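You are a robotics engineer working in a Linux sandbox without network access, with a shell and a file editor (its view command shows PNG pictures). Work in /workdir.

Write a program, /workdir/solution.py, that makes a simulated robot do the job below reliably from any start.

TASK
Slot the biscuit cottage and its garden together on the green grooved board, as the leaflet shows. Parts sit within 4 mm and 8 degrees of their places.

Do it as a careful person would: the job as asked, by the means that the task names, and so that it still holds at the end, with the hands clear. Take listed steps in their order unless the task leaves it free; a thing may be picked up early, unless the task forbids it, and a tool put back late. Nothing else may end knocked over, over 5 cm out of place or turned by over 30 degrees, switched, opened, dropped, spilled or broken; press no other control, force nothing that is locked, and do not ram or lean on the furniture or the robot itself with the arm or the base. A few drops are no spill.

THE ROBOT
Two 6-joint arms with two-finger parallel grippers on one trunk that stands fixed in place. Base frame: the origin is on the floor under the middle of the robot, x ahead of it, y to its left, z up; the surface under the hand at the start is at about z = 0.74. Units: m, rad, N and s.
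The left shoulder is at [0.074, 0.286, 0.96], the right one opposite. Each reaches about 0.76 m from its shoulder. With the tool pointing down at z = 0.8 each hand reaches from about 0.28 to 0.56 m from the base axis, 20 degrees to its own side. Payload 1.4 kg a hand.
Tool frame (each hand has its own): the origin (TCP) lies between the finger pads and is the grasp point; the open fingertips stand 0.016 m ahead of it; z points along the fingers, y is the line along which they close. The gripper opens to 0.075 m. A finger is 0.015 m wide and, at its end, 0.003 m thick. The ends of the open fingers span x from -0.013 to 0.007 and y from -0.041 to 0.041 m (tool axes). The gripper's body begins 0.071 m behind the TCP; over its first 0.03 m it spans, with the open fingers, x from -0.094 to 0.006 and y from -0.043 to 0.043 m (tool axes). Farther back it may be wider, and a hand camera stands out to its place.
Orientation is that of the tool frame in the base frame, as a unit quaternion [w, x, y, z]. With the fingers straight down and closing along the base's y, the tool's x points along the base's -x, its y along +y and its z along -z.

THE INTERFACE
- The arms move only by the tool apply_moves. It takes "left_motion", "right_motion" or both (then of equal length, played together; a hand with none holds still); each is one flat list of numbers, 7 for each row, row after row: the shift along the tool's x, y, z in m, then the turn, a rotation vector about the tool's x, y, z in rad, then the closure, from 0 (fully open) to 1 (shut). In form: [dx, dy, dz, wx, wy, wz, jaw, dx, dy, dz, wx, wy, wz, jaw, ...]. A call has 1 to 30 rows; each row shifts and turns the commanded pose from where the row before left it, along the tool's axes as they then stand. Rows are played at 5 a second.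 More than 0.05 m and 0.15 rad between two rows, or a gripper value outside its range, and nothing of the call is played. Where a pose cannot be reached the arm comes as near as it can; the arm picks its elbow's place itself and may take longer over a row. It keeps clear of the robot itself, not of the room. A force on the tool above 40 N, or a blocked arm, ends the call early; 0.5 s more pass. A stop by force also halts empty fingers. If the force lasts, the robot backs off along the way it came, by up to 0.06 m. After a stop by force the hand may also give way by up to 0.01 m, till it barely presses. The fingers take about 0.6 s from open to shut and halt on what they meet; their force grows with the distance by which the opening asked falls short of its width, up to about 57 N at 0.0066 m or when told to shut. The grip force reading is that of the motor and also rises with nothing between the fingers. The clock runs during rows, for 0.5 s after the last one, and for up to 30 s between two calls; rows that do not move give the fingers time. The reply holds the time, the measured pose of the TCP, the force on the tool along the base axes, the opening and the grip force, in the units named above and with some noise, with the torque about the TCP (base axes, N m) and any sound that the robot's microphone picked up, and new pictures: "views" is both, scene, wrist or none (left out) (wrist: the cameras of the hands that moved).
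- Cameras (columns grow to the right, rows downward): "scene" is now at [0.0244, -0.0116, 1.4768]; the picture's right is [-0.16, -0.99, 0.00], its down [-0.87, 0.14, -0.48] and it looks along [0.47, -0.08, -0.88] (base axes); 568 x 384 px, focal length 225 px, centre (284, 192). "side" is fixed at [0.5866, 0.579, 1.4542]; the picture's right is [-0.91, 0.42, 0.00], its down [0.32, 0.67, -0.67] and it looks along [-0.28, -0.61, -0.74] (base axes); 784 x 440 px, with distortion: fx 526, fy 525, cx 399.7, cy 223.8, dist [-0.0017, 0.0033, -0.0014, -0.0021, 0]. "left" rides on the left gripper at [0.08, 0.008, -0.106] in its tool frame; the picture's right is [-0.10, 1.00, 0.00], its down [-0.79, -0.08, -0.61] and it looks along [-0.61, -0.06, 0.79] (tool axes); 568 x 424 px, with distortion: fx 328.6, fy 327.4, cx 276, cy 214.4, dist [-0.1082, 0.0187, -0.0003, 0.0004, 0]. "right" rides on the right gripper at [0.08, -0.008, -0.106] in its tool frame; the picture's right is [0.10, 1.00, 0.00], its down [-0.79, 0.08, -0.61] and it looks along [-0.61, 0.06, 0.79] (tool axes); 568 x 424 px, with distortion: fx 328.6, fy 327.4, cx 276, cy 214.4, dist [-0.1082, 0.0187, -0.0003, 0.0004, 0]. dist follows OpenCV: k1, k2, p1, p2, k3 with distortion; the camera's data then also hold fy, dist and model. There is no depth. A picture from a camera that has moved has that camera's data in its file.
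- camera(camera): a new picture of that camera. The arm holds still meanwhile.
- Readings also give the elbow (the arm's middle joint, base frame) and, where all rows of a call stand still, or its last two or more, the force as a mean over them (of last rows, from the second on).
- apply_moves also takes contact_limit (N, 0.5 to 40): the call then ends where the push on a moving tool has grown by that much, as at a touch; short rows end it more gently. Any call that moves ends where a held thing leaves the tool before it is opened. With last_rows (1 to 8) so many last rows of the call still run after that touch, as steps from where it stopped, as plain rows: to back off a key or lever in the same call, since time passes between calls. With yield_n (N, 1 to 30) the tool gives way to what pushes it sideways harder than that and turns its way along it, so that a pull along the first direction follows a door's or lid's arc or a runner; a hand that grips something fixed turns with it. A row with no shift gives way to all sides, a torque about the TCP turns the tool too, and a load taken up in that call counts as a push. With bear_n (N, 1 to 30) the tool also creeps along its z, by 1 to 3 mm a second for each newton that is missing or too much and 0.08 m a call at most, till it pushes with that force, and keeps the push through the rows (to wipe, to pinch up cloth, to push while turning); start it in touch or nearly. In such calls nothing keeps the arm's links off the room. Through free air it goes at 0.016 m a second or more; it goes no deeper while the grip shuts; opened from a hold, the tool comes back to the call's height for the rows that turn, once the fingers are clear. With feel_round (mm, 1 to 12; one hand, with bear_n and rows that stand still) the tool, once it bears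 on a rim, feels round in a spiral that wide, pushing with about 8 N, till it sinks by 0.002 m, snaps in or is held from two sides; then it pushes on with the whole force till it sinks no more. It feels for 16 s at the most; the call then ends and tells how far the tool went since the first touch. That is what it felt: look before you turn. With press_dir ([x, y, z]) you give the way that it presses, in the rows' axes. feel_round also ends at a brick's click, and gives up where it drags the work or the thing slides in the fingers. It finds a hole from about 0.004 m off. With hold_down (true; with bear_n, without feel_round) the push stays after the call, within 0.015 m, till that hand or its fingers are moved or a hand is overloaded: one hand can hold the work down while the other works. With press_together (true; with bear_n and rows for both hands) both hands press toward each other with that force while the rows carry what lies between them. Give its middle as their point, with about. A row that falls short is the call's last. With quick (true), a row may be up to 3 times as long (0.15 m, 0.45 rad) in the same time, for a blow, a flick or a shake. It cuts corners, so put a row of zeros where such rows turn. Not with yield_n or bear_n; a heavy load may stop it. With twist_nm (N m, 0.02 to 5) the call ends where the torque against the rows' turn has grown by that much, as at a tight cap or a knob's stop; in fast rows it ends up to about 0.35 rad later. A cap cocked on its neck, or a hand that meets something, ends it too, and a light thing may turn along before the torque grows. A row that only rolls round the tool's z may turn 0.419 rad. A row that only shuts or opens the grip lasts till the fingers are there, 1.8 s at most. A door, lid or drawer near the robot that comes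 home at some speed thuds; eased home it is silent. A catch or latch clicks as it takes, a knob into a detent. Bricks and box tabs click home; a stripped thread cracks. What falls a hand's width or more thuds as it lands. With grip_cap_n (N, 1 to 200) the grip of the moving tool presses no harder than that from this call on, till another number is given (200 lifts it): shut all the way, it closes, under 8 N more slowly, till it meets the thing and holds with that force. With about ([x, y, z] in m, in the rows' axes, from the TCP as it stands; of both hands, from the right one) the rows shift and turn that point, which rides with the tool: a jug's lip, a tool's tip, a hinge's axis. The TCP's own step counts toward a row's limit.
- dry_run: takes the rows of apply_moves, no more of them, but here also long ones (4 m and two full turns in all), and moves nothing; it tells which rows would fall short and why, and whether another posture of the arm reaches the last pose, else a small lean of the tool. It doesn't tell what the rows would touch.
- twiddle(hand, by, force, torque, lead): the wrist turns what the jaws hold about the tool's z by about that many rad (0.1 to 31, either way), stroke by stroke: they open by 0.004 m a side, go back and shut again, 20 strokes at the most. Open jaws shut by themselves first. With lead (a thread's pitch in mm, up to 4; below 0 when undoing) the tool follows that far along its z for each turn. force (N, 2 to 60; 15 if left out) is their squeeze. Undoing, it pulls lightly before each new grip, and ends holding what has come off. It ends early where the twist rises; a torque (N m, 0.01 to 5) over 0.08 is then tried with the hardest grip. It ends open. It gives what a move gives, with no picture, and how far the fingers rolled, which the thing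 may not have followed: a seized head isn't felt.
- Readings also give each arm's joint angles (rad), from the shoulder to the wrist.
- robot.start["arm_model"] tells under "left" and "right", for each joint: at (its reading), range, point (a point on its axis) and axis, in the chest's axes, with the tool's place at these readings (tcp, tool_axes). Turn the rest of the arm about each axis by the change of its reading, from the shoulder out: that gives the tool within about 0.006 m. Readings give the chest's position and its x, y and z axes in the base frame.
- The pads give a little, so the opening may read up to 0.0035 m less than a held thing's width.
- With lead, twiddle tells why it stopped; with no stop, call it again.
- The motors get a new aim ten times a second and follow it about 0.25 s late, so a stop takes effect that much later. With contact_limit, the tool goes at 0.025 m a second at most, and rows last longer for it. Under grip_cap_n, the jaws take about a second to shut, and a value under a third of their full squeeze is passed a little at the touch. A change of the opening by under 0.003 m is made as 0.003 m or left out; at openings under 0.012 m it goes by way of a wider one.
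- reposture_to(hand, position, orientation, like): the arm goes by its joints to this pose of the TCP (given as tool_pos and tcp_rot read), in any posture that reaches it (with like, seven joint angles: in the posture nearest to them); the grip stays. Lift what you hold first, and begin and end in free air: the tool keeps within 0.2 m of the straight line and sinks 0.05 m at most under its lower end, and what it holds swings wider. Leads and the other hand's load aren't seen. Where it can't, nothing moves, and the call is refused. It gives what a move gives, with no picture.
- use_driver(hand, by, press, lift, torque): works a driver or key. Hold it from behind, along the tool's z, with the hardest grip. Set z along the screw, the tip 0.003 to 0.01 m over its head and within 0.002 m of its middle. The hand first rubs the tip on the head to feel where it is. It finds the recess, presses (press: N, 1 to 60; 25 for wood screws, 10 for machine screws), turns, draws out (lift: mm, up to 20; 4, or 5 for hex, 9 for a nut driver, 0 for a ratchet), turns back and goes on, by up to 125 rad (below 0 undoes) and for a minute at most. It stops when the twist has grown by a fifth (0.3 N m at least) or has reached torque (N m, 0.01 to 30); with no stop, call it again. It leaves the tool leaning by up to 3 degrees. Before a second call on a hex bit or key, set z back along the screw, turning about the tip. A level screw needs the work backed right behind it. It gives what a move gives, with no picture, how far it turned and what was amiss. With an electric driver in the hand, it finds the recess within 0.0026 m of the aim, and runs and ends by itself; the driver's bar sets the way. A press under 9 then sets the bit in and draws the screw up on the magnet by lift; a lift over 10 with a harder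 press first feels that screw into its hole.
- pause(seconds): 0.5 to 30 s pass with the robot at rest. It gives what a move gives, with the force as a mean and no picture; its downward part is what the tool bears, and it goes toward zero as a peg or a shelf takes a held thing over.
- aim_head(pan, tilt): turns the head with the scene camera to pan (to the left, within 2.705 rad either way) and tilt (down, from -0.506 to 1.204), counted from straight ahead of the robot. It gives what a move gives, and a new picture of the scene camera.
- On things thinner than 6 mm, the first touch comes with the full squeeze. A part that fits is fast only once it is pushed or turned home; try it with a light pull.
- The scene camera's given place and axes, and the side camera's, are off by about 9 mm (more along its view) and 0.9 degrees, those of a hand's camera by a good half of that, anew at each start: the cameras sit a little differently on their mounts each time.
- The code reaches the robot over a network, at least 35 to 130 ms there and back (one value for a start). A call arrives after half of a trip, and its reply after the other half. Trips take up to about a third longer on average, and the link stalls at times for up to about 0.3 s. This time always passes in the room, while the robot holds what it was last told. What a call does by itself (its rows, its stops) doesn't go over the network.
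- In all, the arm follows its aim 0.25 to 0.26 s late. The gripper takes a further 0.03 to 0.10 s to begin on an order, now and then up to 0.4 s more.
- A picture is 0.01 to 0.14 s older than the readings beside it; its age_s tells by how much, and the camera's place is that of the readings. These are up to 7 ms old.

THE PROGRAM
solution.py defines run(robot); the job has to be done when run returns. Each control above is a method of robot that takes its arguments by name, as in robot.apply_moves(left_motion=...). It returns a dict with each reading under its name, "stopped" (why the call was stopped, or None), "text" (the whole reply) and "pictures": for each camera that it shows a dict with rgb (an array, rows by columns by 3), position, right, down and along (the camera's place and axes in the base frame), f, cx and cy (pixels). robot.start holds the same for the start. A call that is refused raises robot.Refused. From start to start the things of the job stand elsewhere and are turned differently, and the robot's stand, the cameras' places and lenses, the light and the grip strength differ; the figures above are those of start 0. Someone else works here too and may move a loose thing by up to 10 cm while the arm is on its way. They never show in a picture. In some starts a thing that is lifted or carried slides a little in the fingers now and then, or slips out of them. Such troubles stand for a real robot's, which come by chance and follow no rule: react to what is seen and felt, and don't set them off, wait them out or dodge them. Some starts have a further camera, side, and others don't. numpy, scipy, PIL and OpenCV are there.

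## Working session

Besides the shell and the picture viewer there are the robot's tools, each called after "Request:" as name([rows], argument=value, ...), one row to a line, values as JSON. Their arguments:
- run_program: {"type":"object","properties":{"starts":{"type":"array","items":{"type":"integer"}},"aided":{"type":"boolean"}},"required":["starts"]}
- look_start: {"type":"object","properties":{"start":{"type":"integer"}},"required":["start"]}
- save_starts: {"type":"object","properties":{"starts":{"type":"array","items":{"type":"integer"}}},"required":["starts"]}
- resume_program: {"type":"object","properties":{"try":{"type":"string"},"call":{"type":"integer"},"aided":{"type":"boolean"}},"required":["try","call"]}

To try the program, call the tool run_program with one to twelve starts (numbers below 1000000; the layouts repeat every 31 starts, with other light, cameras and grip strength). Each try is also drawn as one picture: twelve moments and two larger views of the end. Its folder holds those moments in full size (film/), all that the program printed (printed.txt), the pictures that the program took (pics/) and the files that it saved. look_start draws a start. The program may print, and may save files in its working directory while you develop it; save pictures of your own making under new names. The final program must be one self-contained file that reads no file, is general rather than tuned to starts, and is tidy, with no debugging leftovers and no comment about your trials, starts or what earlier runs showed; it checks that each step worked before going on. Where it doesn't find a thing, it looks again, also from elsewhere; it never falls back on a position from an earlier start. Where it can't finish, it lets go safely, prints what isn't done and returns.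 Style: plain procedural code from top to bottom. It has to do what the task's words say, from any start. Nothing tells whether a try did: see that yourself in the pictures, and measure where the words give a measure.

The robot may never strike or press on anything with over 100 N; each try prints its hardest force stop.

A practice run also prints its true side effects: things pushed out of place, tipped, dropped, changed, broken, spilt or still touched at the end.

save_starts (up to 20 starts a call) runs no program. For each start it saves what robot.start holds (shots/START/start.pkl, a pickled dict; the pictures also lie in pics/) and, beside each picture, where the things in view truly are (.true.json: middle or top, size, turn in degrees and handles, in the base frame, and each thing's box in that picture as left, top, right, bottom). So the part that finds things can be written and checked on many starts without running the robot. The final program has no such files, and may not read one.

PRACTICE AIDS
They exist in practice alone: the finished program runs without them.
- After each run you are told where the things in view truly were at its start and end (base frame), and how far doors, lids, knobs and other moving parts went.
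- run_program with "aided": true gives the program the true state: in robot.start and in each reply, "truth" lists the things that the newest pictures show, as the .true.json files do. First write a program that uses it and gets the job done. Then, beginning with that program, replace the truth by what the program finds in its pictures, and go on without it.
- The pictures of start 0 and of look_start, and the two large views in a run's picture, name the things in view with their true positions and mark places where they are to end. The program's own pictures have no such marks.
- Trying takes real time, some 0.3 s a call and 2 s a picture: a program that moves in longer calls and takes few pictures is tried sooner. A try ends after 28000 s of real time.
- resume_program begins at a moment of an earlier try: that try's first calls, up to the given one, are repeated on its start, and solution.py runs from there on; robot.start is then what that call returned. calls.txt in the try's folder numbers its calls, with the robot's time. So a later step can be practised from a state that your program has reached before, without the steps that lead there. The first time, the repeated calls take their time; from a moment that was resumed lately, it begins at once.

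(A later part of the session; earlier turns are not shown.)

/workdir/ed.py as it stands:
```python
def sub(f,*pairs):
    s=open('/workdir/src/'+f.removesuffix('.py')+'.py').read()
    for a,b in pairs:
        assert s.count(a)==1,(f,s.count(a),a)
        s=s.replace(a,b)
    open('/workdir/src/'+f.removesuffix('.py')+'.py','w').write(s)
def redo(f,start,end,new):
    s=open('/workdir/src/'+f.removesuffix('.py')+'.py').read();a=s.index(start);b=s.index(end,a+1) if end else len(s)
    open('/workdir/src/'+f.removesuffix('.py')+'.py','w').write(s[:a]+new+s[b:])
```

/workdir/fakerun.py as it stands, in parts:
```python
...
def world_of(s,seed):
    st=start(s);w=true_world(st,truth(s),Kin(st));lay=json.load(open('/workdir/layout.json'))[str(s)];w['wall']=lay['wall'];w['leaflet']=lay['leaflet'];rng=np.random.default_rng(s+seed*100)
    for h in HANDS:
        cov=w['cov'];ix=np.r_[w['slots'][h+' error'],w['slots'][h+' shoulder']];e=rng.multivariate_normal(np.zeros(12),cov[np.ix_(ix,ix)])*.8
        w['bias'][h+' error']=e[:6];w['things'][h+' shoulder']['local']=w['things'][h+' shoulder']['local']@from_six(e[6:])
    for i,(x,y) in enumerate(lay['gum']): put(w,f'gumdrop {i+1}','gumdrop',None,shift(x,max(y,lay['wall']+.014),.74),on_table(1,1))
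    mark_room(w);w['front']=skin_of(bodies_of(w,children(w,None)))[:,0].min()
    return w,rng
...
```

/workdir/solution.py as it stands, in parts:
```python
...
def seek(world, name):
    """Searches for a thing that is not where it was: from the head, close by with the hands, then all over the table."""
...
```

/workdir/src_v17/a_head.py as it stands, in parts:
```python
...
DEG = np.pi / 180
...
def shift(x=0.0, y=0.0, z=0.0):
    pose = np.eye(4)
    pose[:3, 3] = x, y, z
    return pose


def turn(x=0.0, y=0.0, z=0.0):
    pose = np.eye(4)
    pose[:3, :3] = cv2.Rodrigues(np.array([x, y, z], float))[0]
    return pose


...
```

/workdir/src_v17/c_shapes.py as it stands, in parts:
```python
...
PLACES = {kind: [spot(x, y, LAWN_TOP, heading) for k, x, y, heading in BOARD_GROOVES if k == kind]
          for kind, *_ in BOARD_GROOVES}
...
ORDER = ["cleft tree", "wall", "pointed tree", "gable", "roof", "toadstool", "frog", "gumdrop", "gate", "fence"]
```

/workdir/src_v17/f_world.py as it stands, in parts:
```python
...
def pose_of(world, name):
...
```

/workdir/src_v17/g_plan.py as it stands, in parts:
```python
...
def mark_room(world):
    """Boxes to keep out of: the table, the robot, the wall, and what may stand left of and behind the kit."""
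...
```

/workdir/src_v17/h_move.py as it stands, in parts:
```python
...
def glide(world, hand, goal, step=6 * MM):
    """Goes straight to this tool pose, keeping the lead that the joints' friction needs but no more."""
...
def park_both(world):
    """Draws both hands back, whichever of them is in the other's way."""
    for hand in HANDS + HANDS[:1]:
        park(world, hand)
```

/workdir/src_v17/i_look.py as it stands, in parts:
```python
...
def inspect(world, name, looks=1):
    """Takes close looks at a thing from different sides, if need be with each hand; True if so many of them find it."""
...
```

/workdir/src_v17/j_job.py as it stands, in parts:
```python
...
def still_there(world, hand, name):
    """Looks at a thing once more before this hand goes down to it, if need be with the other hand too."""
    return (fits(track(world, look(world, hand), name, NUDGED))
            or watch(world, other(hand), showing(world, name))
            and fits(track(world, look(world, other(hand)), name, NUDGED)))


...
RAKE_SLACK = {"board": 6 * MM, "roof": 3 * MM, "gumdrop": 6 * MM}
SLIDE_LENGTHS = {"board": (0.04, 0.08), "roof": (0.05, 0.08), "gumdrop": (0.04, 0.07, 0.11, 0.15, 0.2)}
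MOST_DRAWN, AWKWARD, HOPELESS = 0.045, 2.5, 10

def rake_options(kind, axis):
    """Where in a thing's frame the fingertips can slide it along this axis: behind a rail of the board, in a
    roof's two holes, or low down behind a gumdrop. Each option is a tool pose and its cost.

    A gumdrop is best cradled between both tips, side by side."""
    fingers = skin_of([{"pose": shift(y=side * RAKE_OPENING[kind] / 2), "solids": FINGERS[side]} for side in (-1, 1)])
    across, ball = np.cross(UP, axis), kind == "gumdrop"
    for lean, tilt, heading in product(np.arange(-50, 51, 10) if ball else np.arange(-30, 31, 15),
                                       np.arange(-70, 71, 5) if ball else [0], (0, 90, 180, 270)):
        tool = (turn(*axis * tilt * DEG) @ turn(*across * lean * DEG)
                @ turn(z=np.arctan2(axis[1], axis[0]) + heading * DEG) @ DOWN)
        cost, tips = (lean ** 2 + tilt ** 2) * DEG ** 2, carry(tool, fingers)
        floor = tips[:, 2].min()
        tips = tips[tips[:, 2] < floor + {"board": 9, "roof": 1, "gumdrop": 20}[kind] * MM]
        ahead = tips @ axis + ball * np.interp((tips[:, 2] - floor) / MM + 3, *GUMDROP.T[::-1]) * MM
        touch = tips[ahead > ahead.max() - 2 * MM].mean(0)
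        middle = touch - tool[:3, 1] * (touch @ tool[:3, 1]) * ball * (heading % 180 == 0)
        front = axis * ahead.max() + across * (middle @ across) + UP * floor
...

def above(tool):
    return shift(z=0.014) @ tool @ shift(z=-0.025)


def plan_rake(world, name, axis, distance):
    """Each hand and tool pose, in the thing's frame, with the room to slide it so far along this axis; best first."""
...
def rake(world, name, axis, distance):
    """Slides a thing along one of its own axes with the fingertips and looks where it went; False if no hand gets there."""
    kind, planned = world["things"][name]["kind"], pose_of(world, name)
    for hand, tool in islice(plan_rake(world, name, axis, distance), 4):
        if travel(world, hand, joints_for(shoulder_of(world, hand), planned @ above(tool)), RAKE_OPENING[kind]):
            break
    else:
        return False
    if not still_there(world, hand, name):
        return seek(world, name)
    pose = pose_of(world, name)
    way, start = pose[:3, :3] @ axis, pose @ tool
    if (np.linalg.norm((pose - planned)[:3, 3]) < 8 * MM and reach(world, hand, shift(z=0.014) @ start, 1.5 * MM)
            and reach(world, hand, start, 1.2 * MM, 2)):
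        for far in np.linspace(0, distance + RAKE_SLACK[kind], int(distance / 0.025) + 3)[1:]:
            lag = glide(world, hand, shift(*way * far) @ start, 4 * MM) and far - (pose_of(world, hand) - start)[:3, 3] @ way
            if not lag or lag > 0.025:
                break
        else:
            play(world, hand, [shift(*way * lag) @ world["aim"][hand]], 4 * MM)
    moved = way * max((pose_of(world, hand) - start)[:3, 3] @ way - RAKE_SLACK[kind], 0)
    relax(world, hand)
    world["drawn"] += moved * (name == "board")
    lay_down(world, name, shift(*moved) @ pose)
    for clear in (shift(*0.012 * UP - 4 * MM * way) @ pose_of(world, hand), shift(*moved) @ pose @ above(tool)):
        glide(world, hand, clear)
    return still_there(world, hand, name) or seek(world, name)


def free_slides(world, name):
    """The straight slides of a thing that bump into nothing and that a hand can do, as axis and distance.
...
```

View /workdir/v/o.png

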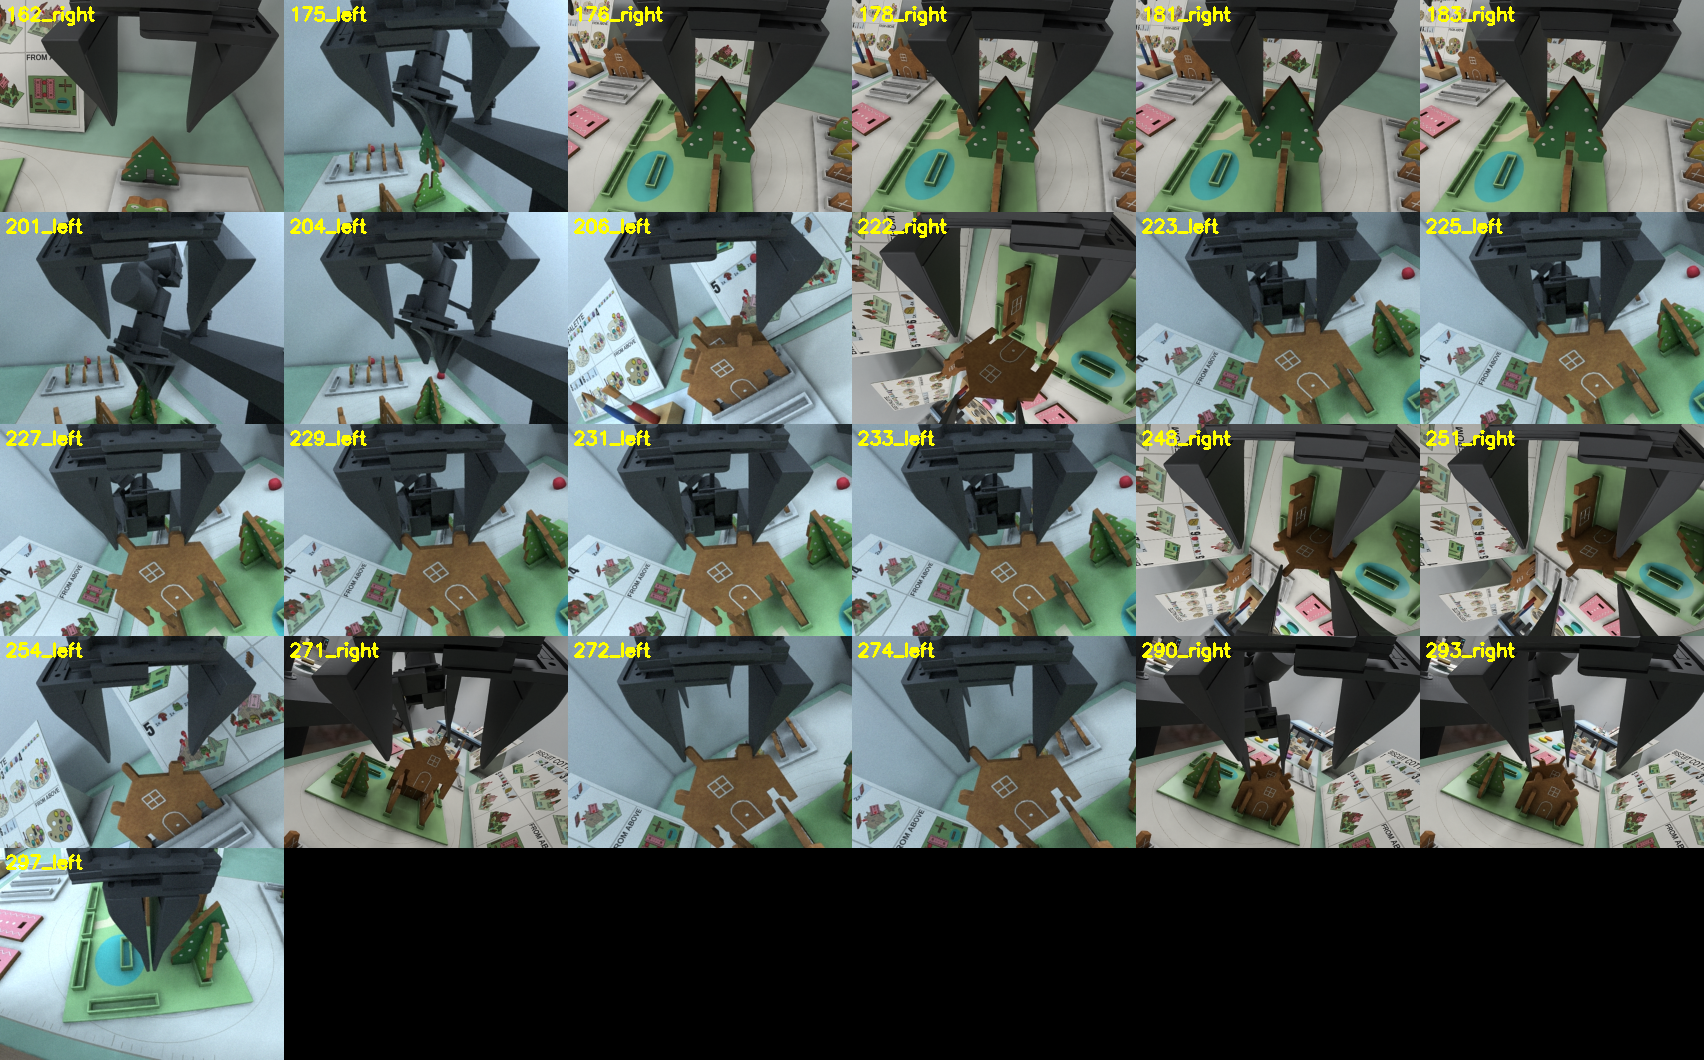

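```bash
cd /workdir; cat fakerun.py | cut -c1-240; grep -n "BOARD" src/c_shapes.py | cut -c1-200; sed -n '/^BOARD_GROOVES/,/^$/p' src/c_shapes.py
```

```text
"""control-flow test with a perfect kinematic robot: fakerun.py SEED [layouts]"""
import os;os.environ['OMP_NUM_THREADS']='1';os.environ['OPENBLAS_NUM_THREADS']='1'
from devw import *
import time,sys,json,core,glob,copy,traceback
from multiprocessing import Pool
OUT=[]
class Kin:
    class Refused(Exception): pass
    def __init__(s,st):
        s.start=st;s.r={k:v for k,v in st.items() if k!='pictures'};s.P={h:read_pose(st,h) for h in HANDS};s.held={h:0 for h in HANDS};s.n=0
    def apply_moves(s,**a):
        s.n+=1
        if s.n>1500: raise RuntimeError('too many calls')
        r=dict(s.r,stopped=None,text='')
        for h in HANDS:
            if h+'_motion' in a:
                for row in np.reshape(a[h+'_motion'],(-1,7)):
                    assert np.linalg.norm(row[:3])<=.05 and np.linalg.norm(row[3:6])<=.15,row
                    s.P[h]=s.P[h]@from_six(row[:6])
                o=(1-row[6])*.075
                if o>s.held[h]: s.held[h]=0
                r[h+'_grip_width']=max(o,s.held[h]);r[h+'_gripper_force']=10*bool(s.held[h])
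                x,y,z,w=Rotation.from_matrix(s.P[h][:3,:3]).as_quat();r[h+'_tcp_rot']=[w,x,y,z];r[h+'_tool_pos']=s.P[h][:3,3].copy()
        s.r=r;return r
_sq=core.squeeze
def squeeze(w,h,g,k): w['robot'].held[h]=g['width'];_sq(w,h,g,k)
core.squeeze=squeeze
core.look=lambda w,c:{}
core.track=lambda w,v,n,s=():.8
def wrap(name,after):
    g=getattr(core,name)
    def h(*a,**k):
        r=g(*a,**k);after(r,*a,**k);return r
    setattr(core,name,h)
wrap('travel',lambda r,w,h,g,*a:r or g is not PARK[h] or OUT.append('NOPARK '+h[0]))
for k in GRIPS:
    for g in GRIPS[k]: g['cost']+=float(os.environ.get('FACE',0))*(g['width']<.012)
def _took(r,w,p):
    face=p['grip']['width']<.012;k=w['things'][p['pick']['name']]['kind'];via=not any(np.allclose(p['place']['local'],q) for q in PLACES[k])
    if not r or p['cost']>2 or face or via: OUT.append('%s%s%s %s %.1f'%('FACE '*face,'via '*via,'' if r else '!',k,p['cost']))
wrap('take',_took)
wrap('set_in',lambda r,w,h,g,n,s:r or OUT.append('set! '+n))
wrap('rake',lambda r,w,n,a,d:OUT.append('rake%s %s %d'%('' if r else '!',n,d*1e3)))
core.seek=lambda w,n:OUT.append('seek '+n) or True
def world_of(s,seed):
    st=start(s);w=true_world(st,truth(s),Kin(st));lay=json.load(open('/workdir/layout.json'))[str(s)];w['wall']=lay['wall'];w['leaflet']=lay['leaflet'];rng=np.random.default_rng(s+seed*100)
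    for h in HANDS:
        cov=w['cov'];ix=np.r_[w['slots'][h+' error'],w['slots'][h+' shoulder']];e=rng.multivariate_normal(np.zeros(12),cov[np.ix_(ix,ix)])*.8
        w['bias'][h+' error']=e[:6];w['things'][h+' shoulder']['local']=w['things'][h+' shoulder']['local']@from_six(e[6:])
    for i,(x,y) in enumerate(lay['gum']): put(w,f'gumdrop {i+1}','gumdrop',None,shift(x,max(y,lay['wall']+.014),.74),on_table(1,1))
    mark_room(w);w['front']=skin_of(bodies_of(w,children(w,None)))[:,0].min()
    return w,rng
def disturb(w,rng,name):
    g=[name,*children(w,name)];T=cKDTree(skin_of(bodies_of(w,all_but(w,g))));home=w['things'][name]['local']
    for _ in range(200):
        a,d=rng.uniform(0,6.283),rng.uniform(.04,.1);w['things'][name]['local']=shift(d*np.cos(a),d*np.sin(a))@home@turn(z=rng.uniform(-.3,.3))
        k=skin_of(bodies_of(w,g))[::3]
        if T.query(k)[0].min()>.006 and k[:,0].min()>.17 and k[:,1].min()>w['wall']+.004 and all(is_free(w,p-(0,.075*('roof' in name),0)) for p in k[::20]) and (d*np.sin(a)>float(os.environ.get('LEFT',-1))):
            OUT.append('MOVED %s %s'%(name,np.round(pose_of(w,name)[:2,3]*1e3).astype(int)));mark_room(w);return
    w['things'][name]['local']=home
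def one(s):
    seed=int(sys.argv[1]);w,rng=world_of(int(s),seed);OUT.clear();t0=time.process_time();b=pose_of(w,'board').copy()
    try:
        park_both(w)
        for name in rng.choice(os.environ.get('MOVE','board,board,gumdrop 1,gumdrop 2,gumdrop 1,gumdrop 2,roof 1,roof 2').split(','),int(os.environ.get('N',2)),replace=False): disturb(w,rng,str(name))
        for kind in ORDER:
            if not build(w,kind):
                OUT.append(kind+' ******');pickle.dump({k:v for k,v in w.items() if k!='robot'},open(f'/tmp/fail_{seed}_{s}.pkl','wb'));break
        else: return_board(w);review(w)
        clear_hands(w)
        if np.linalg.norm(w['drawn'])>.05: OUT.append('drawn %d'%(np.linalg.norm(w['drawn'])*1e3))
    except Exception: OUT.append(traceback.format_exc())
    o=[x for i,x in enumerate(OUT) if i==0 or x!=OUT[i-1]]
    return '%s %.2f %4d '%(s,b[0,3],np.degrees(np.arctan2(b[1,0],b[0,0])))+'|'.join(o if len(o)<16 else o[:12]+['...']+o[-3:])+' %ds'%(time.process_time()-t0)
if __name__=='__main__':
    for l in Pool(2).imap_unordered(one,sys.argv[2:] or list(map(str,range(31)))): print(l,flush=True)
27:BOARD_GROOVES = [("cleft tree", 82, 55.5, 0), ("wall", -81, 35.5, 90), ("wall", -9, 35.5, 90),
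57:SHAPES["board"] = grooved_plate(290, 215, LAWN_TOP, BOARD_GROOVES, "lawn", "rail") + [
64:PLACES = {kind: [spot(x, y, LAWN_TOP, heading) for k, x, y, heading in BOARD_GROOVES if k == kind]
65:          for kind, *_ in BOARD_GROOVES}
BOARD_GROOVES = [("cleft tree", 82, 55.5, 0), ("wall", -81, 35.5, 90), ("wall", -9, 35.5, 90),
                 ("toadstool", -85, -52.5, 0), ("frog", 62, -34.5, 0), ("gate", 0, -91.5, 0),
                 ("fence", -132, -39.5, 90), ("fence", 132, -39.5, 90), ("fence", -72, -91.5, 0), ("fence", 72, -91.5, 0)]
RACK_GROOVES = {
    "house rack": [("wall", 0, -63, 0), ("wall", 0, -21, 0), ("gable", 0, 21, 0), ("gable", 0, 63, 0)],
    "garden rack": [("fence", -46, -90, 0), ("fence", 46, -90, 0), ("fence", -46, -45, 0), ("fence", 46, -45, 0),
                    ("gate", -46, 0, 0), ("toadstool", 46, 0, 0), ("frog", -46, 45, 0), ("cleft tree", 46, 45, 0),
                    ("pointed tree", -46, 90, 0)],
}
PLATES = ("board", *RACK_GROOVES)
PATH = [(-54, -5.5), (-45.7, -43.6), (-14.2, -65.1), (-8.6, -95), (9.9, -93), (2.3, -54.6), (-30, -32.6), (-36.6, -1.7)]
```

```bash
cd /workdir; cat src/c_shapes.py | cut -c1-200 | sed -n 1,140p
```

```text
# ---------------------------------------------------------------- the kit (mm)
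# A standing biscuit has x along it, y through it and z up from the middle of its foot.

LAWN_TOP, RACK_TOP, RAIL = 5, 8, 9
SLOPE = np.arctan2(38, 56)
SLOPE_FRAME = shift(z=100 * MM) @ turn(y=SLOPE) @ shift(x=42.5 * MM)
TAB = carry(SLOPE_FRAME, np.array([(7, 0, 0), (7, 0, 9), (4, 0, 13), (-4, 0, 13), (-7, 0, 9), (-7, 0, 0)]) * MM)
TIERS = [(34, 0), (34, 10), (36, 18), (23, 36), (29, 36), (17, 58), (21.5, 58)]
HALF_OUTLINES = {
    "wall": [(54, 0), (54, 60), (41.6, 60), (39.6, 57), (39.6, 30.5), (30.4, 30.5), (30.4, 57), (28.4, 60)],
    "gable": [(27, 0), (27, 11), (31.4, 17), (31.4, 31), (40.6, 31), (40.6, 17), (45, 11), (45, 0), (56, 0), (56, 62),
              *(TAB[:, ::2] / MM), (3.8, 97.4), (3.8, 115.5), (2.3, 118)],
    "cleft tree": TIERS + [(13, 72), (6.6, 72), (4.6, 69), (4.6, 38)],
    "pointed tree": [(4.6, 39), (4.6, 17), (9, 11), (9, 0)] + TIERS + [(0, 90)],
    "toadstool": [(11, 0), (11, 10), (9, 24), (22, 24), (20.3, 33.2), (15.6, 41), (8.4, 46.2), (0, 48)],
    "frog": [(22, 0), (22, 11), (27, 19.5), (19, 26.5), (21, 38.5), (18.5, 50), (14, 54), (8.5, 53.5), (4, 48.5),
             (0, 47.5)],
    "gate": [(22, 0), (22, 30), (20.3, 36.1), (15.6, 41.3), (8.4, 44.8), (0, 46)],
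    "fence": [(34, 0), (34, 30), (25.5, 38), (17, 30), (8.5, 38), (0, 30)],
}
GUMDROP = np.array([(12.2, 0), (12.1, 5), (11.7, 10), (10.5, 14.5), (8.7, 18.5), (5, 21.2), (1, 22)])
ICING = {"cleft tree": "leaf", "pointed tree": "fir", "toadstool": "red", "frog": "leaf", "gate": "yellow"}
GROOVE_LENGTH = {"wall": 115.1, "gable": 119.2, "cleft tree": 75.2, "pointed tree": 75.2, "toadstool": 29.2,
                 "frog": 51.3, "gate": 51.3, "fence": 75.2}

# Kind, x, y and heading in degrees of each groove.
BOARD_GROOVES = [("cleft tree", 82, 55.5, 0), ("wall", -81, 35.5, 90), ("wall", -9, 35.5, 90),
                 ("toadstool", -85, -52.5, 0), ("frog", 62, -34.5, 0), ("gate", 0, -91.5, 0),
                 ("fence", -132, -39.5, 90), ("fence", 132, -39.5, 90), ("fence", -72, -91.5, 0), ("fence", 72, -91.5, 0)]
RACK_GROOVES = {
    "house rack": [("wall", 0, -63, 0), ("wall", 0, -21, 0), ("gable", 0, 21, 0), ("gable", 0, 63, 0)],
    "garden rack": [("fence", -46, -90, 0), ("fence", 46, -90, 0), ("fence", -46, -45, 0), ("fence", 46, -45, 0),
                    ("gate", -46, 0, 0), ("toadstool", 46, 0, 0), ("frog", -46, 45, 0), ("cleft tree", 46, 45, 0),
                    ("pointed tree", -46, 90, 0)],
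}
PLATES = ("board", *RACK_GROOVES)
PATH = [(-54, -5.5), (-45.7, -43.6), (-14.2, -65.1), (-8.6, -95), (9.9, -93), (2.3, -54.6), (-30, -32.6), (-36.6, -1.7)]


def spot(x, y, z, heading):
    return shift(x * MM, y * MM, z * MM) @ turn(z=heading * DEG)


def grooved_plate(length, width, top, grooves, paint, rail_paint):
    return [prism([rectangle(0, 0, length, width)], 0, top, paint, paint, step=4)] + [
        prism([rectangle(0, 0, GROOVE_LENGTH[kind], 14.7)], 0, RAIL, rail_paint, paint, spot(x, y, top, heading), 4)
        for kind, x, y, heading in grooves]


SHAPES = {kind: [prism([mirrored(half)], -4, 4, ICING.get(kind, "biscuit"), "biscuit", UPRIGHT, 2.5)]
          for kind, half in HALF_OUTLINES.items()}
SHAPES["roof"] = [prism([rectangle(0, 0, 112, 58), rectangle(-35, 0, 10, 15.6)[::-1], rectangle(35, 0, 10, 15.6)[::-1]],
                        0, 8, "pink", "biscuit")]
SHAPES["gumdrop"] = [dome(GUMDROP, "red")]
SHAPES["house rack"] = grooved_plate(132, 160, RACK_TOP, RACK_GROOVES["house rack"], "rack", "rack")
SHAPES["garden rack"] = grooved_plate(182, 216, RACK_TOP, RACK_GROOVES["garden rack"], "rack", "rack")
SHAPES["board"] = grooved_plate(290, 215, LAWN_TOP, BOARD_GROOVES, "lawn", "rail") + [
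    prism([ellipse(65.4, -43.5, 42.2, 33.5, 60)], LAWN_TOP, LAWN_TOP + 0.05, "pond", "pond"),
    prism([PATH], LAWN_TOP, LAWN_TOP + 0.05, "path", "path")]
SKINS = {kind: np.concatenate([solid["skin"] for solid in solids]) for kind, solids in SHAPES.items()}

# Where the parts belong in the board's frame, and the order of the leaflet's steps.
HOUSE = spot(-45, 35.5, LAWN_TOP, 0)
PLACES = {kind: [spot(x, y, LAWN_TOP, heading) for k, x, y, heading in BOARD_GROOVES if k == kind]
          for kind, *_ in BOARD_GROOVES}
PLACES["pointed tree"] = [PLACES["cleft tree"][0] @ turn(z=90 * DEG)]
PLACES["gable"] = [HOUSE @ shift(y=y * MM) for y in (-35, 35)]
PLACES["roof"] = [HOUSE @ turn(z=side) @ SLOPE_FRAME @ turn(z=90 * DEG) for side in (0, np.pi)]
PLACES["gumdrop"] = [gable @ shift(z=108.5 * MM) for gable in PLACES["gable"]]
COVERED = ("cleft tree", "wall", "gable")
ORDER = ["cleft tree", "wall", "pointed tree", "gable", "roof", "toadstool", "frog", "gumdrop", "gate", "fence"]
```

```bash
cd /workdir; cat > /tmp/r9.py <<'E'
import sys; sys.argv=['x','1']; sys.path.insert(0,'/workdir')
from fakerun import *
def finished(s,b):
    w,rng=world_of(s,1); home=pose_of(w,'board').copy()
    w['things']['board']['local']=shift(b[0],b[1],home[2,3])@turn(z=b[2]*DEG)
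    for kind in ORDER:
        names=[n for n,t in w['things'].items() if t['kind']==kind]
        for n,p in zip(names,PLACES[kind]): w['things'][n].update(parent='board',local=p.copy())
    mark_room(w); park_both(w); return w,home
w,home=finished(26,(0.318,-0.043,-151))
print('front',w['front'])
for ax in ([1,0,0],[-1,0,0],[0,1,0],[0,-1,0]):
    ax=np.array(ax,float)
    for d in (0.0,0.03,0.06):
        t=time.time();p=list(islice(plan_rake(w,'board',ax,d),4))
        print(ax,np.round(pose_of(w,'board')[:3,:3]@ax,2),d,[(h,np.round(t_[:3,3]*1e3)) for h,t_ in p][:2],'%.1fs'%(time.time()-t))
E
python3 /tmp/r9.py 2>&1 | cut -c1-200
```

```text
front 0.23790585212766566
[1. 0. 0.] [-0.87 -0.48  0.  ] 0.0 [('right', array([-151.,  -12.,   22.])), ('left', array([-151.,  -12.,   22.]))] 0.6s
[1. 0. 0.] [-0.87 -0.48  0.  ] 0.03 [('right', array([-151.,  -12.,   22.])), ('left', array([-151.,  -12.,   22.]))] 0.6s
[1. 0. 0.] [-0.87 -0.48  0.  ] 0.06 [('right', array([-151.,  -12.,   22.])), ('left', array([-151.,  -12.,   22.]))] 0.6s
[-1.  0.  0.] [0.87 0.48 0.  ] 0.0 [] 0.8s
[-1.  0.  0.] [0.87 0.48 0.  ] 0.03 [] 0.9s
[-1.  0.  0.] [0.87 0.48 0.  ] 0.06 [] 0.9s
[0. 1. 0.] [ 0.48 -0.87  0.  ] 0.0 [('left', array([ -38., -111.,   22.])), ('right', array([ -38., -111.,   22.]))] 0.5s
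[0. 1. 0.] [ 0.48 -0.87  0.  ] 0.03 [('left', array([ -38., -111.,   22.])), ('right', array([ -38., -111.,   22.]))] 0.5s
[0. 1. 0.] [ 0.48 -0.87  0.  ] 0.06 [('left', array([ -38., -111.,   22.])), ('right', array([ -38., -111.,   22.]))] 0.5s
[ 0. -1.  0.] [-0.48  0.87  0.  ] 0.0 [('right', array([ -9., 109.,  24.])), ('right', array([ -7., 110.,  22.]))] 0.9s
[ 0. -1.  0.] [-0.48  0.87  0.  ] 0.03 [('right', array([ -9., 109.,  24.])), ('right', array([ -7., 110.,  22.]))] 0.9s
[ 0. -1.  0.] [-0.48  0.87  0.  ] 0.06 [('right', array([ -9., 109.,  24.])), ('right', array([ -7., 110.,  22.]))] 0.8s
```

```bash
cd /workdir; ls runs/079_start243/pics | grep -c true; ls runs/079_start243/film | grep -v png | head -3; cat >> /tmp/r9.py <<'E'
import inspect
src=inspect.getsource(core.rake_options) if False else open('/workdir/src/j_job.py').read()
src=src[src.index('def rake_options'):src.index('def above')]
src=src.replace('np.arange(-30, 31, 15),','np.arange(-45, 46, 15),').replace('if ball else [0]','if ball else [-30, 0, 30]')
exec(src,core.__dict__)
ax=np.array([-1.,0,0])
for d in (0.03,0.06):
    t=time.time();p=list(islice(core.plan_rake(w,'board',ax,d),4))
    print('ext',d,[(h,np.round(t_[:3,3]*1e3),np.round(t_[:3,2],2)) for h,t_ in p],'%.1fs'%(time.time()-t))
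E
python3 /tmp/r9.py 2>&1 | tail -2 | cut -c1-400; grep -n "ROBOT_FRONT" src/*.py | cut -c1-180
```

```text
0
ext 0.03 [('right', array([132.,  49.,  24.]), array([ 0.  , -0.5 , -0.87])), ('right', array([133.,  57.,  24.]), array([-0.26, -0.48, -0.84]))] 3.2s
ext 0.06 [('right', array([132.,  49.,  24.]), array([ 0.  , -0.5 , -0.87])), ('right', array([133.,  57.,  24.]), array([-0.26, -0.48, -0.84]))] 2.9s
src/g_plan.py:7:FAR, ROBOT_FRONT = 0.04, 0.115
src/g_plan.py:80:    return min(room, skin[:HAND_POINTS, 0].min() - ROBOT_FRONT)
```

```bash
cd /workdir; cp solution.py final_v17.py
python3 - <<'E'
from ed import sub
sub('src/j_job.py',
('''SLIDE_LENGTHS = {''','''RAKE_LEANS = {"board": range(-30, 31, 15), "roof": range(-30, 31, 15), "gumdrop": range(-50, 51, 10)}
RAKE_TILTS = {"board": (-30, 0, 30), "roof": (0,), "gumdrop": range(-70, 71, 5)}
SLIDE_LENGTHS = {'''),
('''    for lean, tilt, heading in product(np.arange(-50, 51, 10) if ball else np.arange(-30, 31, 15),
                                       np.arange(-70, 71, 5) if ball else [0], (0, 90, 180, 270)):
''','''    for lean, tilt, heading in product(RAKE_LEANS[kind], RAKE_TILTS[kind], (0, 90, 180, 270)):
'''),
('''    world["drawn"] += moved * (name == "board")
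''',''),
('''        glide(world, hand, clear)
    return still_there(world, hand, name) or seek(world, name)
''','''        glide(world, hand, clear)
    found = still_there(world, hand, name) or seek(world, name)
    world["drawn"] += (pose_of(world, name) - pose)[:3, 3] * (name == "board")
    return found
'''))
E
cat core.py | head; python3 /tmp/r9.py 2>&1 | head -13 | cut -c1-200; sed -n '/^def travel/,/^$/p' src/h_move.py; sed -n '/^def still_there/,/^$/p' src/j_job.py
```

```text
import glob
for _f in sorted(glob.glob('/workdir/src/*.py')): exec(compile(open(_f).read(),_f,'exec'))
np.set_printoptions(suppress=True,linewidth=200)
def draw(view,movers,others,res=None,z=3,crop=None,flip=True):
    im=cv2.resize(view['rgb'].clip(0,255).astype('u1')[...,::-1],None,fx=z,fy=z,interpolation=cv2.INTER_CUBIC)
    e=visible_edges(view,movers,others)
    if e is not None:
        px=project(view,e['points']); f,c=find_edges(view,e,px,2.5); m=((f-px)*e['across']).sum(1)
        for p,a,cc,mm in zip(px,e['across'],c,m):
            t=np.array([a[1],-a[0]])*.7; col=(255,0,0) if cc>.2 and abs(mm)<1.1 else (255,0,255)
front 0.23790585212766566
[1. 0. 0.] [-0.87 -0.48  0.  ] 0.0 [('right', array([-151.,  -12.,   22.])), ('left', array([-151.,  -12.,   22.]))] 0.7s
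[1. 0. 0.] [-0.87 -0.48  0.  ] 0.03 [('right', array([-151.,  -12.,   22.])), ('left', array([-151.,  -12.,   22.]))] 0.7s
[1. 0. 0.] [-0.87 -0.48  0.  ] 0.06 [('right', array([-151.,  -12.,   22.])), ('left', array([-151.,  -12.,   22.]))] 0.7s
[-1.  0.  0.] [0.87 0.48 0.  ] 0.0 [] 0.9s
[-1.  0.  0.] [0.87 0.48 0.  ] 0.03 [] 0.9s
[-1.  0.  0.] [0.87 0.48 0.  ] 0.06 [] 0.9s
[0. 1. 0.] [ 0.48 -0.87  0.  ] 0.0 [('left', array([ -38., -111.,   22.])), ('right', array([ -38., -111.,   22.]))] 0.5s
[0. 1. 0.] [ 0.48 -0.87  0.  ] 0.03 [('left', array([ -38., -111.,   22.])), ('right', array([ -38., -111.,   22.]))] 0.5s
[0. 1. 0.] [ 0.48 -0.87  0.  ] 0.06 [('left', array([ -38., -111.,   22.])), ('right', array([ -38., -111.,   22.]))] 0.5s
[ 0. -1.  0.] [-0.48  0.87  0.  ] 0.0 [('right', array([ -9., 109.,  24.])), ('right', array([ -7., 110.,  22.]))] 0.9s
[ 0. -1.  0.] [-0.48  0.87  0.  ] 0.03 [('right', array([ -9., 109.,  24.])), ('right', array([ -7., 110.,  22.]))] 0.9s
[ 0. -1.  0.] [-0.48  0.87  0.  ] 0.06 [('right', array([ -9., 109.,  24.])), ('right', array([ -7., 110.,  22.]))] 0.8s
def travel(world, hand, goal, opening=None):
    """Takes the arm through free air to these joint angles; an empty other hand makes way if need be.

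def still_there(world, hand, name):
    """Looks at a thing once more before this hand goes down to it, if need be with the other hand too."""
    return (fits(track(world, look(world, hand), name, NUDGED))
            or watch(world, other(hand), showing(world, name))
            and fits(track(world, look(world, other(hand)), name, NUDGED)))
Traceback (most recent call last):
  File "<stdin>", line 2, in <module>
  File "/workdir/ed.py", line 2, in sub
    s=open('/workdir/src/'+f.removesuffix('.py')+'.py').read()
      ~~~~^^^^^^^^^^^^^^^^^^^^^^^^^^^^^^^^^^^^^^^^^^^^^
FileNotFoundError: [Errno 2] No such file or directory: '/workdir/src/src/j_job.py'
```

```bash
cd /workdir; python3 - <<'E'
from ed import sub
sub('j_job',
('''SLIDE_LENGTHS = {''','''RAKE_LEANS = {"board": range(-30, 31, 15), "roof": range(-30, 31, 15), "gumdrop": range(-50, 51, 10)}
RAKE_TILTS = {"board": (-30, 0, 30), "roof": (0,), "gumdrop": range(-70, 71, 5)}
SLIDE_LENGTHS = {'''),
('''    for lean, tilt, heading in product(np.arange(-50, 51, 10) if ball else np.arange(-30, 31, 15),
                                       np.arange(-70, 71, 5) if ball else [0], (0, 90, 180, 270)):
''','''    for lean, tilt, heading in product(RAKE_LEANS[kind], RAKE_TILTS[kind], (0, 90, 180, 270)):
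'''),
('''    world["drawn"] += moved * (name == "board")
''',''),
('''        glide(world, hand, clear)
    return still_there(world, hand, name) or seek(world, name)
''','''        glide(world, hand, clear)
    found = still_there(world, hand, name) or seek(world, name)
    world["drawn"] += (pose_of(world, name) - pose)[:3, 3] * (name == "board")
    return found
'''))
E
diff src_v17/j_job.py src/j_job.py; sed -i '/^import inspect/,$d' /tmp/r9.py; sed -i 's/np.round(t_\[:3,3\]\*1e3))/np.round(t_[:3,3]*1e3),np.round(t_[:3,2],1))/' /tmp/r9.py; python3 /tmp/r9.py 2>&1 | cut -c1-230; grep -n "def pose_of" -A8 src/f_world.py
```

```text
286a287,288
> RAKE_LEANS = {"board": range(-30, 31, 15), "roof": range(-30, 31, 15), "gumdrop": range(-50, 51, 10)}
> RAKE_TILTS = {"board": (-30, 0, 30), "roof": (0,), "gumdrop": range(-70, 71, 5)}
298,299c300
<     for lean, tilt, heading in product(np.arange(-50, 51, 10) if ball else np.arange(-30, 31, 15),
<                                        np.arange(-70, 71, 5) if ball else [0], (0, 90, 180, 270)):
---
>     for lean, tilt, heading in product(RAKE_LEANS[kind], RAKE_TILTS[kind], (0, 90, 180, 270)):
365d365
<     world["drawn"] += moved * (name == "board")
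369c369,371
<     return still_there(world, hand, name) or seek(world, name)
---
>     found = still_there(world, hand, name) or seek(world, name)
>     world["drawn"] += (pose_of(world, name) - pose)[:3, 3] * (name == "board")
>     return found
front 0.23790585212766566
[1. 0. 0.] [-0.87 -0.48  0.  ] 0.0 [('right', array([-151.,  -12.,   22.]), array([ 0.,  0., -1.])), ('left', array([-151.,  -12.,   22.]), array([ 0.,  0., -1.]))] 0.7s
[1. 0. 0.] [-0.87 -0.48  0.  ] 0.03 [('right', array([-151.,  -12.,   22.]), array([ 0.,  0., -1.])), ('left', array([-151.,  -12.,   22.]), array([ 0.,  0., -1.]))] 0.7s
[1. 0. 0.] [-0.87 -0.48  0.  ] 0.06 [('right', array([-151.,  -12.,   22.]), array([ 0.,  0., -1.])), ('left', array([-151.,  -12.,   22.]), array([ 0.,  0., -1.]))] 0.7s
[-1.  0.  0.] [0.87 0.48 0.  ] 0.0 [('right', array([132.,  49.,  24.]), array([ 0. , -0.5, -0.9])), ('right', array([133.,  57.,  24.]), array([-0.3, -0.5, -0.8]))] 2.4s
[-1.  0.  0.] [0.87 0.48 0.  ] 0.03 [('right', array([132.,  49.,  24.]), array([ 0. , -0.5, -0.9])), ('right', array([133.,  57.,  24.]), array([-0.3, -0.5, -0.8]))] 2.4s
[-1.  0.  0.] [0.87 0.48 0.  ] 0.06 [('right', array([132.,  49.,  24.]), array([ 0. , -0.5, -0.9])), ('right', array([133.,  57.,  24.]), array([-0.3, -0.5, -0.8]))] 2.4s
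[0. 1. 0.] [ 0.48 -0.87  0.  ] 0.0 [('left', array([  -2., -119.,   23.]), array([ 0.4,  0.5, -0.8])), ('left', array([   2., -116.,   28.]), array([ 0.4,  0.5, -0.8]))] 0.7s
[0. 1. 0.] [ 0.48 -0.87  0.  ] 0.03 [('left', array([  -2., -119.,   23.]), array([ 0.4,  0.5, -0.8])), ('left', array([   2., -116.,   28.]), array([ 0.4,  0.5, -0.8]))] 0.7s
[0. 1. 0.] [ 0.48 -0.87  0.  ] 0.06 [('left', array([  -2., -119.,   23.]), array([ 0.4,  0.5, -0.8])), ('left', array([   2., -116.,   28.]), array([ 0.4,  0.5, -0.8]))] 0.7s
[ 0. -1.  0.] [-0.48  0.87  0.  ] 0.0 [('right', array([ -9., 109.,  24.]), array([ 0. , -0.3, -1. ])), ('right', array([ -7., 110.,  22.]), array([-0. , -0.5, -0.9]))] 0.7s
[ 0. -1.  0.] [-0.48  0.87  0.  ] 0.03 [('right', array([ -9., 109.,  24.]), array([ 0. , -0.3, -1. ])), ('right', array([ -7., 110.,  22.]), array([-0. , -0.5, -0.9]))] 0.7s
[ 0. -1.  0.] [-0.48  0.87  0.  ] 0.06 [('right', array([ -9., 109.,  24.]), array([ 0. , -0.3, -1. ])), ('right', array([ -7., 110.,  22.]), array([-0. , -0.5, -0.9]))] 0.7s
101:def pose_of(world, name):
102-    if name is None:
103-        return np.eye(4)
104-    if name in HANDS:
105-        return links_at(shoulder_of(world, name), true_joints(world, name))[-1]
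106-    thing = world["things"][name]
107-    return pose_of(world, thing["parent"]) @ thing["local"]
108-
109-
```

```bash
cd /workdir; python3 - <<'E'
from ed import sub
sub('j_job',('cost + abs(point @ across) / 0.02','cost + abs(point @ across) / 0.02 + abs(tilt) / 10'))
E
python3 /tmp/r9.py 2>&1 | grep 0.06 | cut -c1-230; cp -r src src_v18; time python3 fakerun.py 3 26 4 18 25 0 19 | cut -c1-220; cp sol_dev.py solution.py; cat sm.sh; cat sol_dev.py
```

```text
[1. 0. 0.] [-0.87 -0.48  0.  ] 0.06 [('right', array([-151.,  -12.,   22.]), array([ 0.,  0., -1.])), ('left', array([-151.,  -12.,   22.]), array([ 0.,  0., -1.]))] 1.0s
[-1.  0.  0.] [0.87 0.48 0.  ] 0.06 [('right', array([132.,  49.,  24.]), array([ 0. , -0.5, -0.9])), ('right', array([133.,  57.,  24.]), array([-0.3, -0.5, -0.8]))] 2.4s
[0. 1. 0.] [ 0.48 -0.87  0.  ] 0.06 [('left', array([ -38., -111.,   22.]), array([-0.,  0., -1.])), ('right', array([ -38., -111.,   22.]), array([-0.,  0., -1.]))] 0.6s
[ 0. -1.  0.] [-0.48  0.87  0.  ] 0.06 [('right', array([ -9., 109.,  24.]), array([ 0. , -0.3, -1. ])), ('right', array([ -7., 110.,  22.]), array([-0. , -0.5, -0.9]))] 1.2s
4 0.52  -91 MOVED roof 2 [340 270]|MOVED gumdrop 1 [ 367 -102]|rake board 40| pointed tree 2.3|FACE  fence 1.9 58s
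26 0.41 -163 MOVED roof 1 [385 193]|MOVED gumdrop 1 [ 427 -415]|via  toadstool 2.2|rake gumdrop 1 110|FACE  fence 2.3|FACE  fence 1.6 128s
18 0.52    4 MOVED gumdrop 2 [ 281 -298]|MOVED board [467  37]| cleft tree 2.2|via  pointed tree 2.1|rake board 40| roof 2.4|FACE  fence 1.9|FACE  fence 1.6 70s
0 0.32   93 MOVED gumdrop 1 [ 306 -210]|MOVED roof 1 [344 343]|FACE  gable 1.0|rake roof 2 50|rake board 80| roof 2.4|FACE  fence 1.6|FACE  fence 1.4|rake board 59 103s
25 0.44  178 MOVED board [ 387 -121]|MOVED gumdrop 2 [ 573 -458]|rake board 40| roof 2.8|rake board 20 107s
19 0.42  171 MOVED roof 2 [257 321]|MOVED gumdrop 1 [ 244 -357]|rake board 40|FACE  fence 1.6 86s
#!/bin/bash
for d in /workdir/runs/$1_*; do echo "== $(basename $d)"; grep -E "END|DROP|worst|FAILED|SEEK|sought|survey False|RAKE|raked .* gumdrop|!!|set False|took False|Error" $d/dev.txt | sed 's/np.float64//g;s/  */ /g' | cut -c1-130 | head -${2:-14}; done
import sys; sys.path.insert(0,'/workdir')
import devrun,core
def run(robot): devrun.main(robot,core.run)
real	5m25.441s
user	9m16.498s
sys	0m0.222s
```

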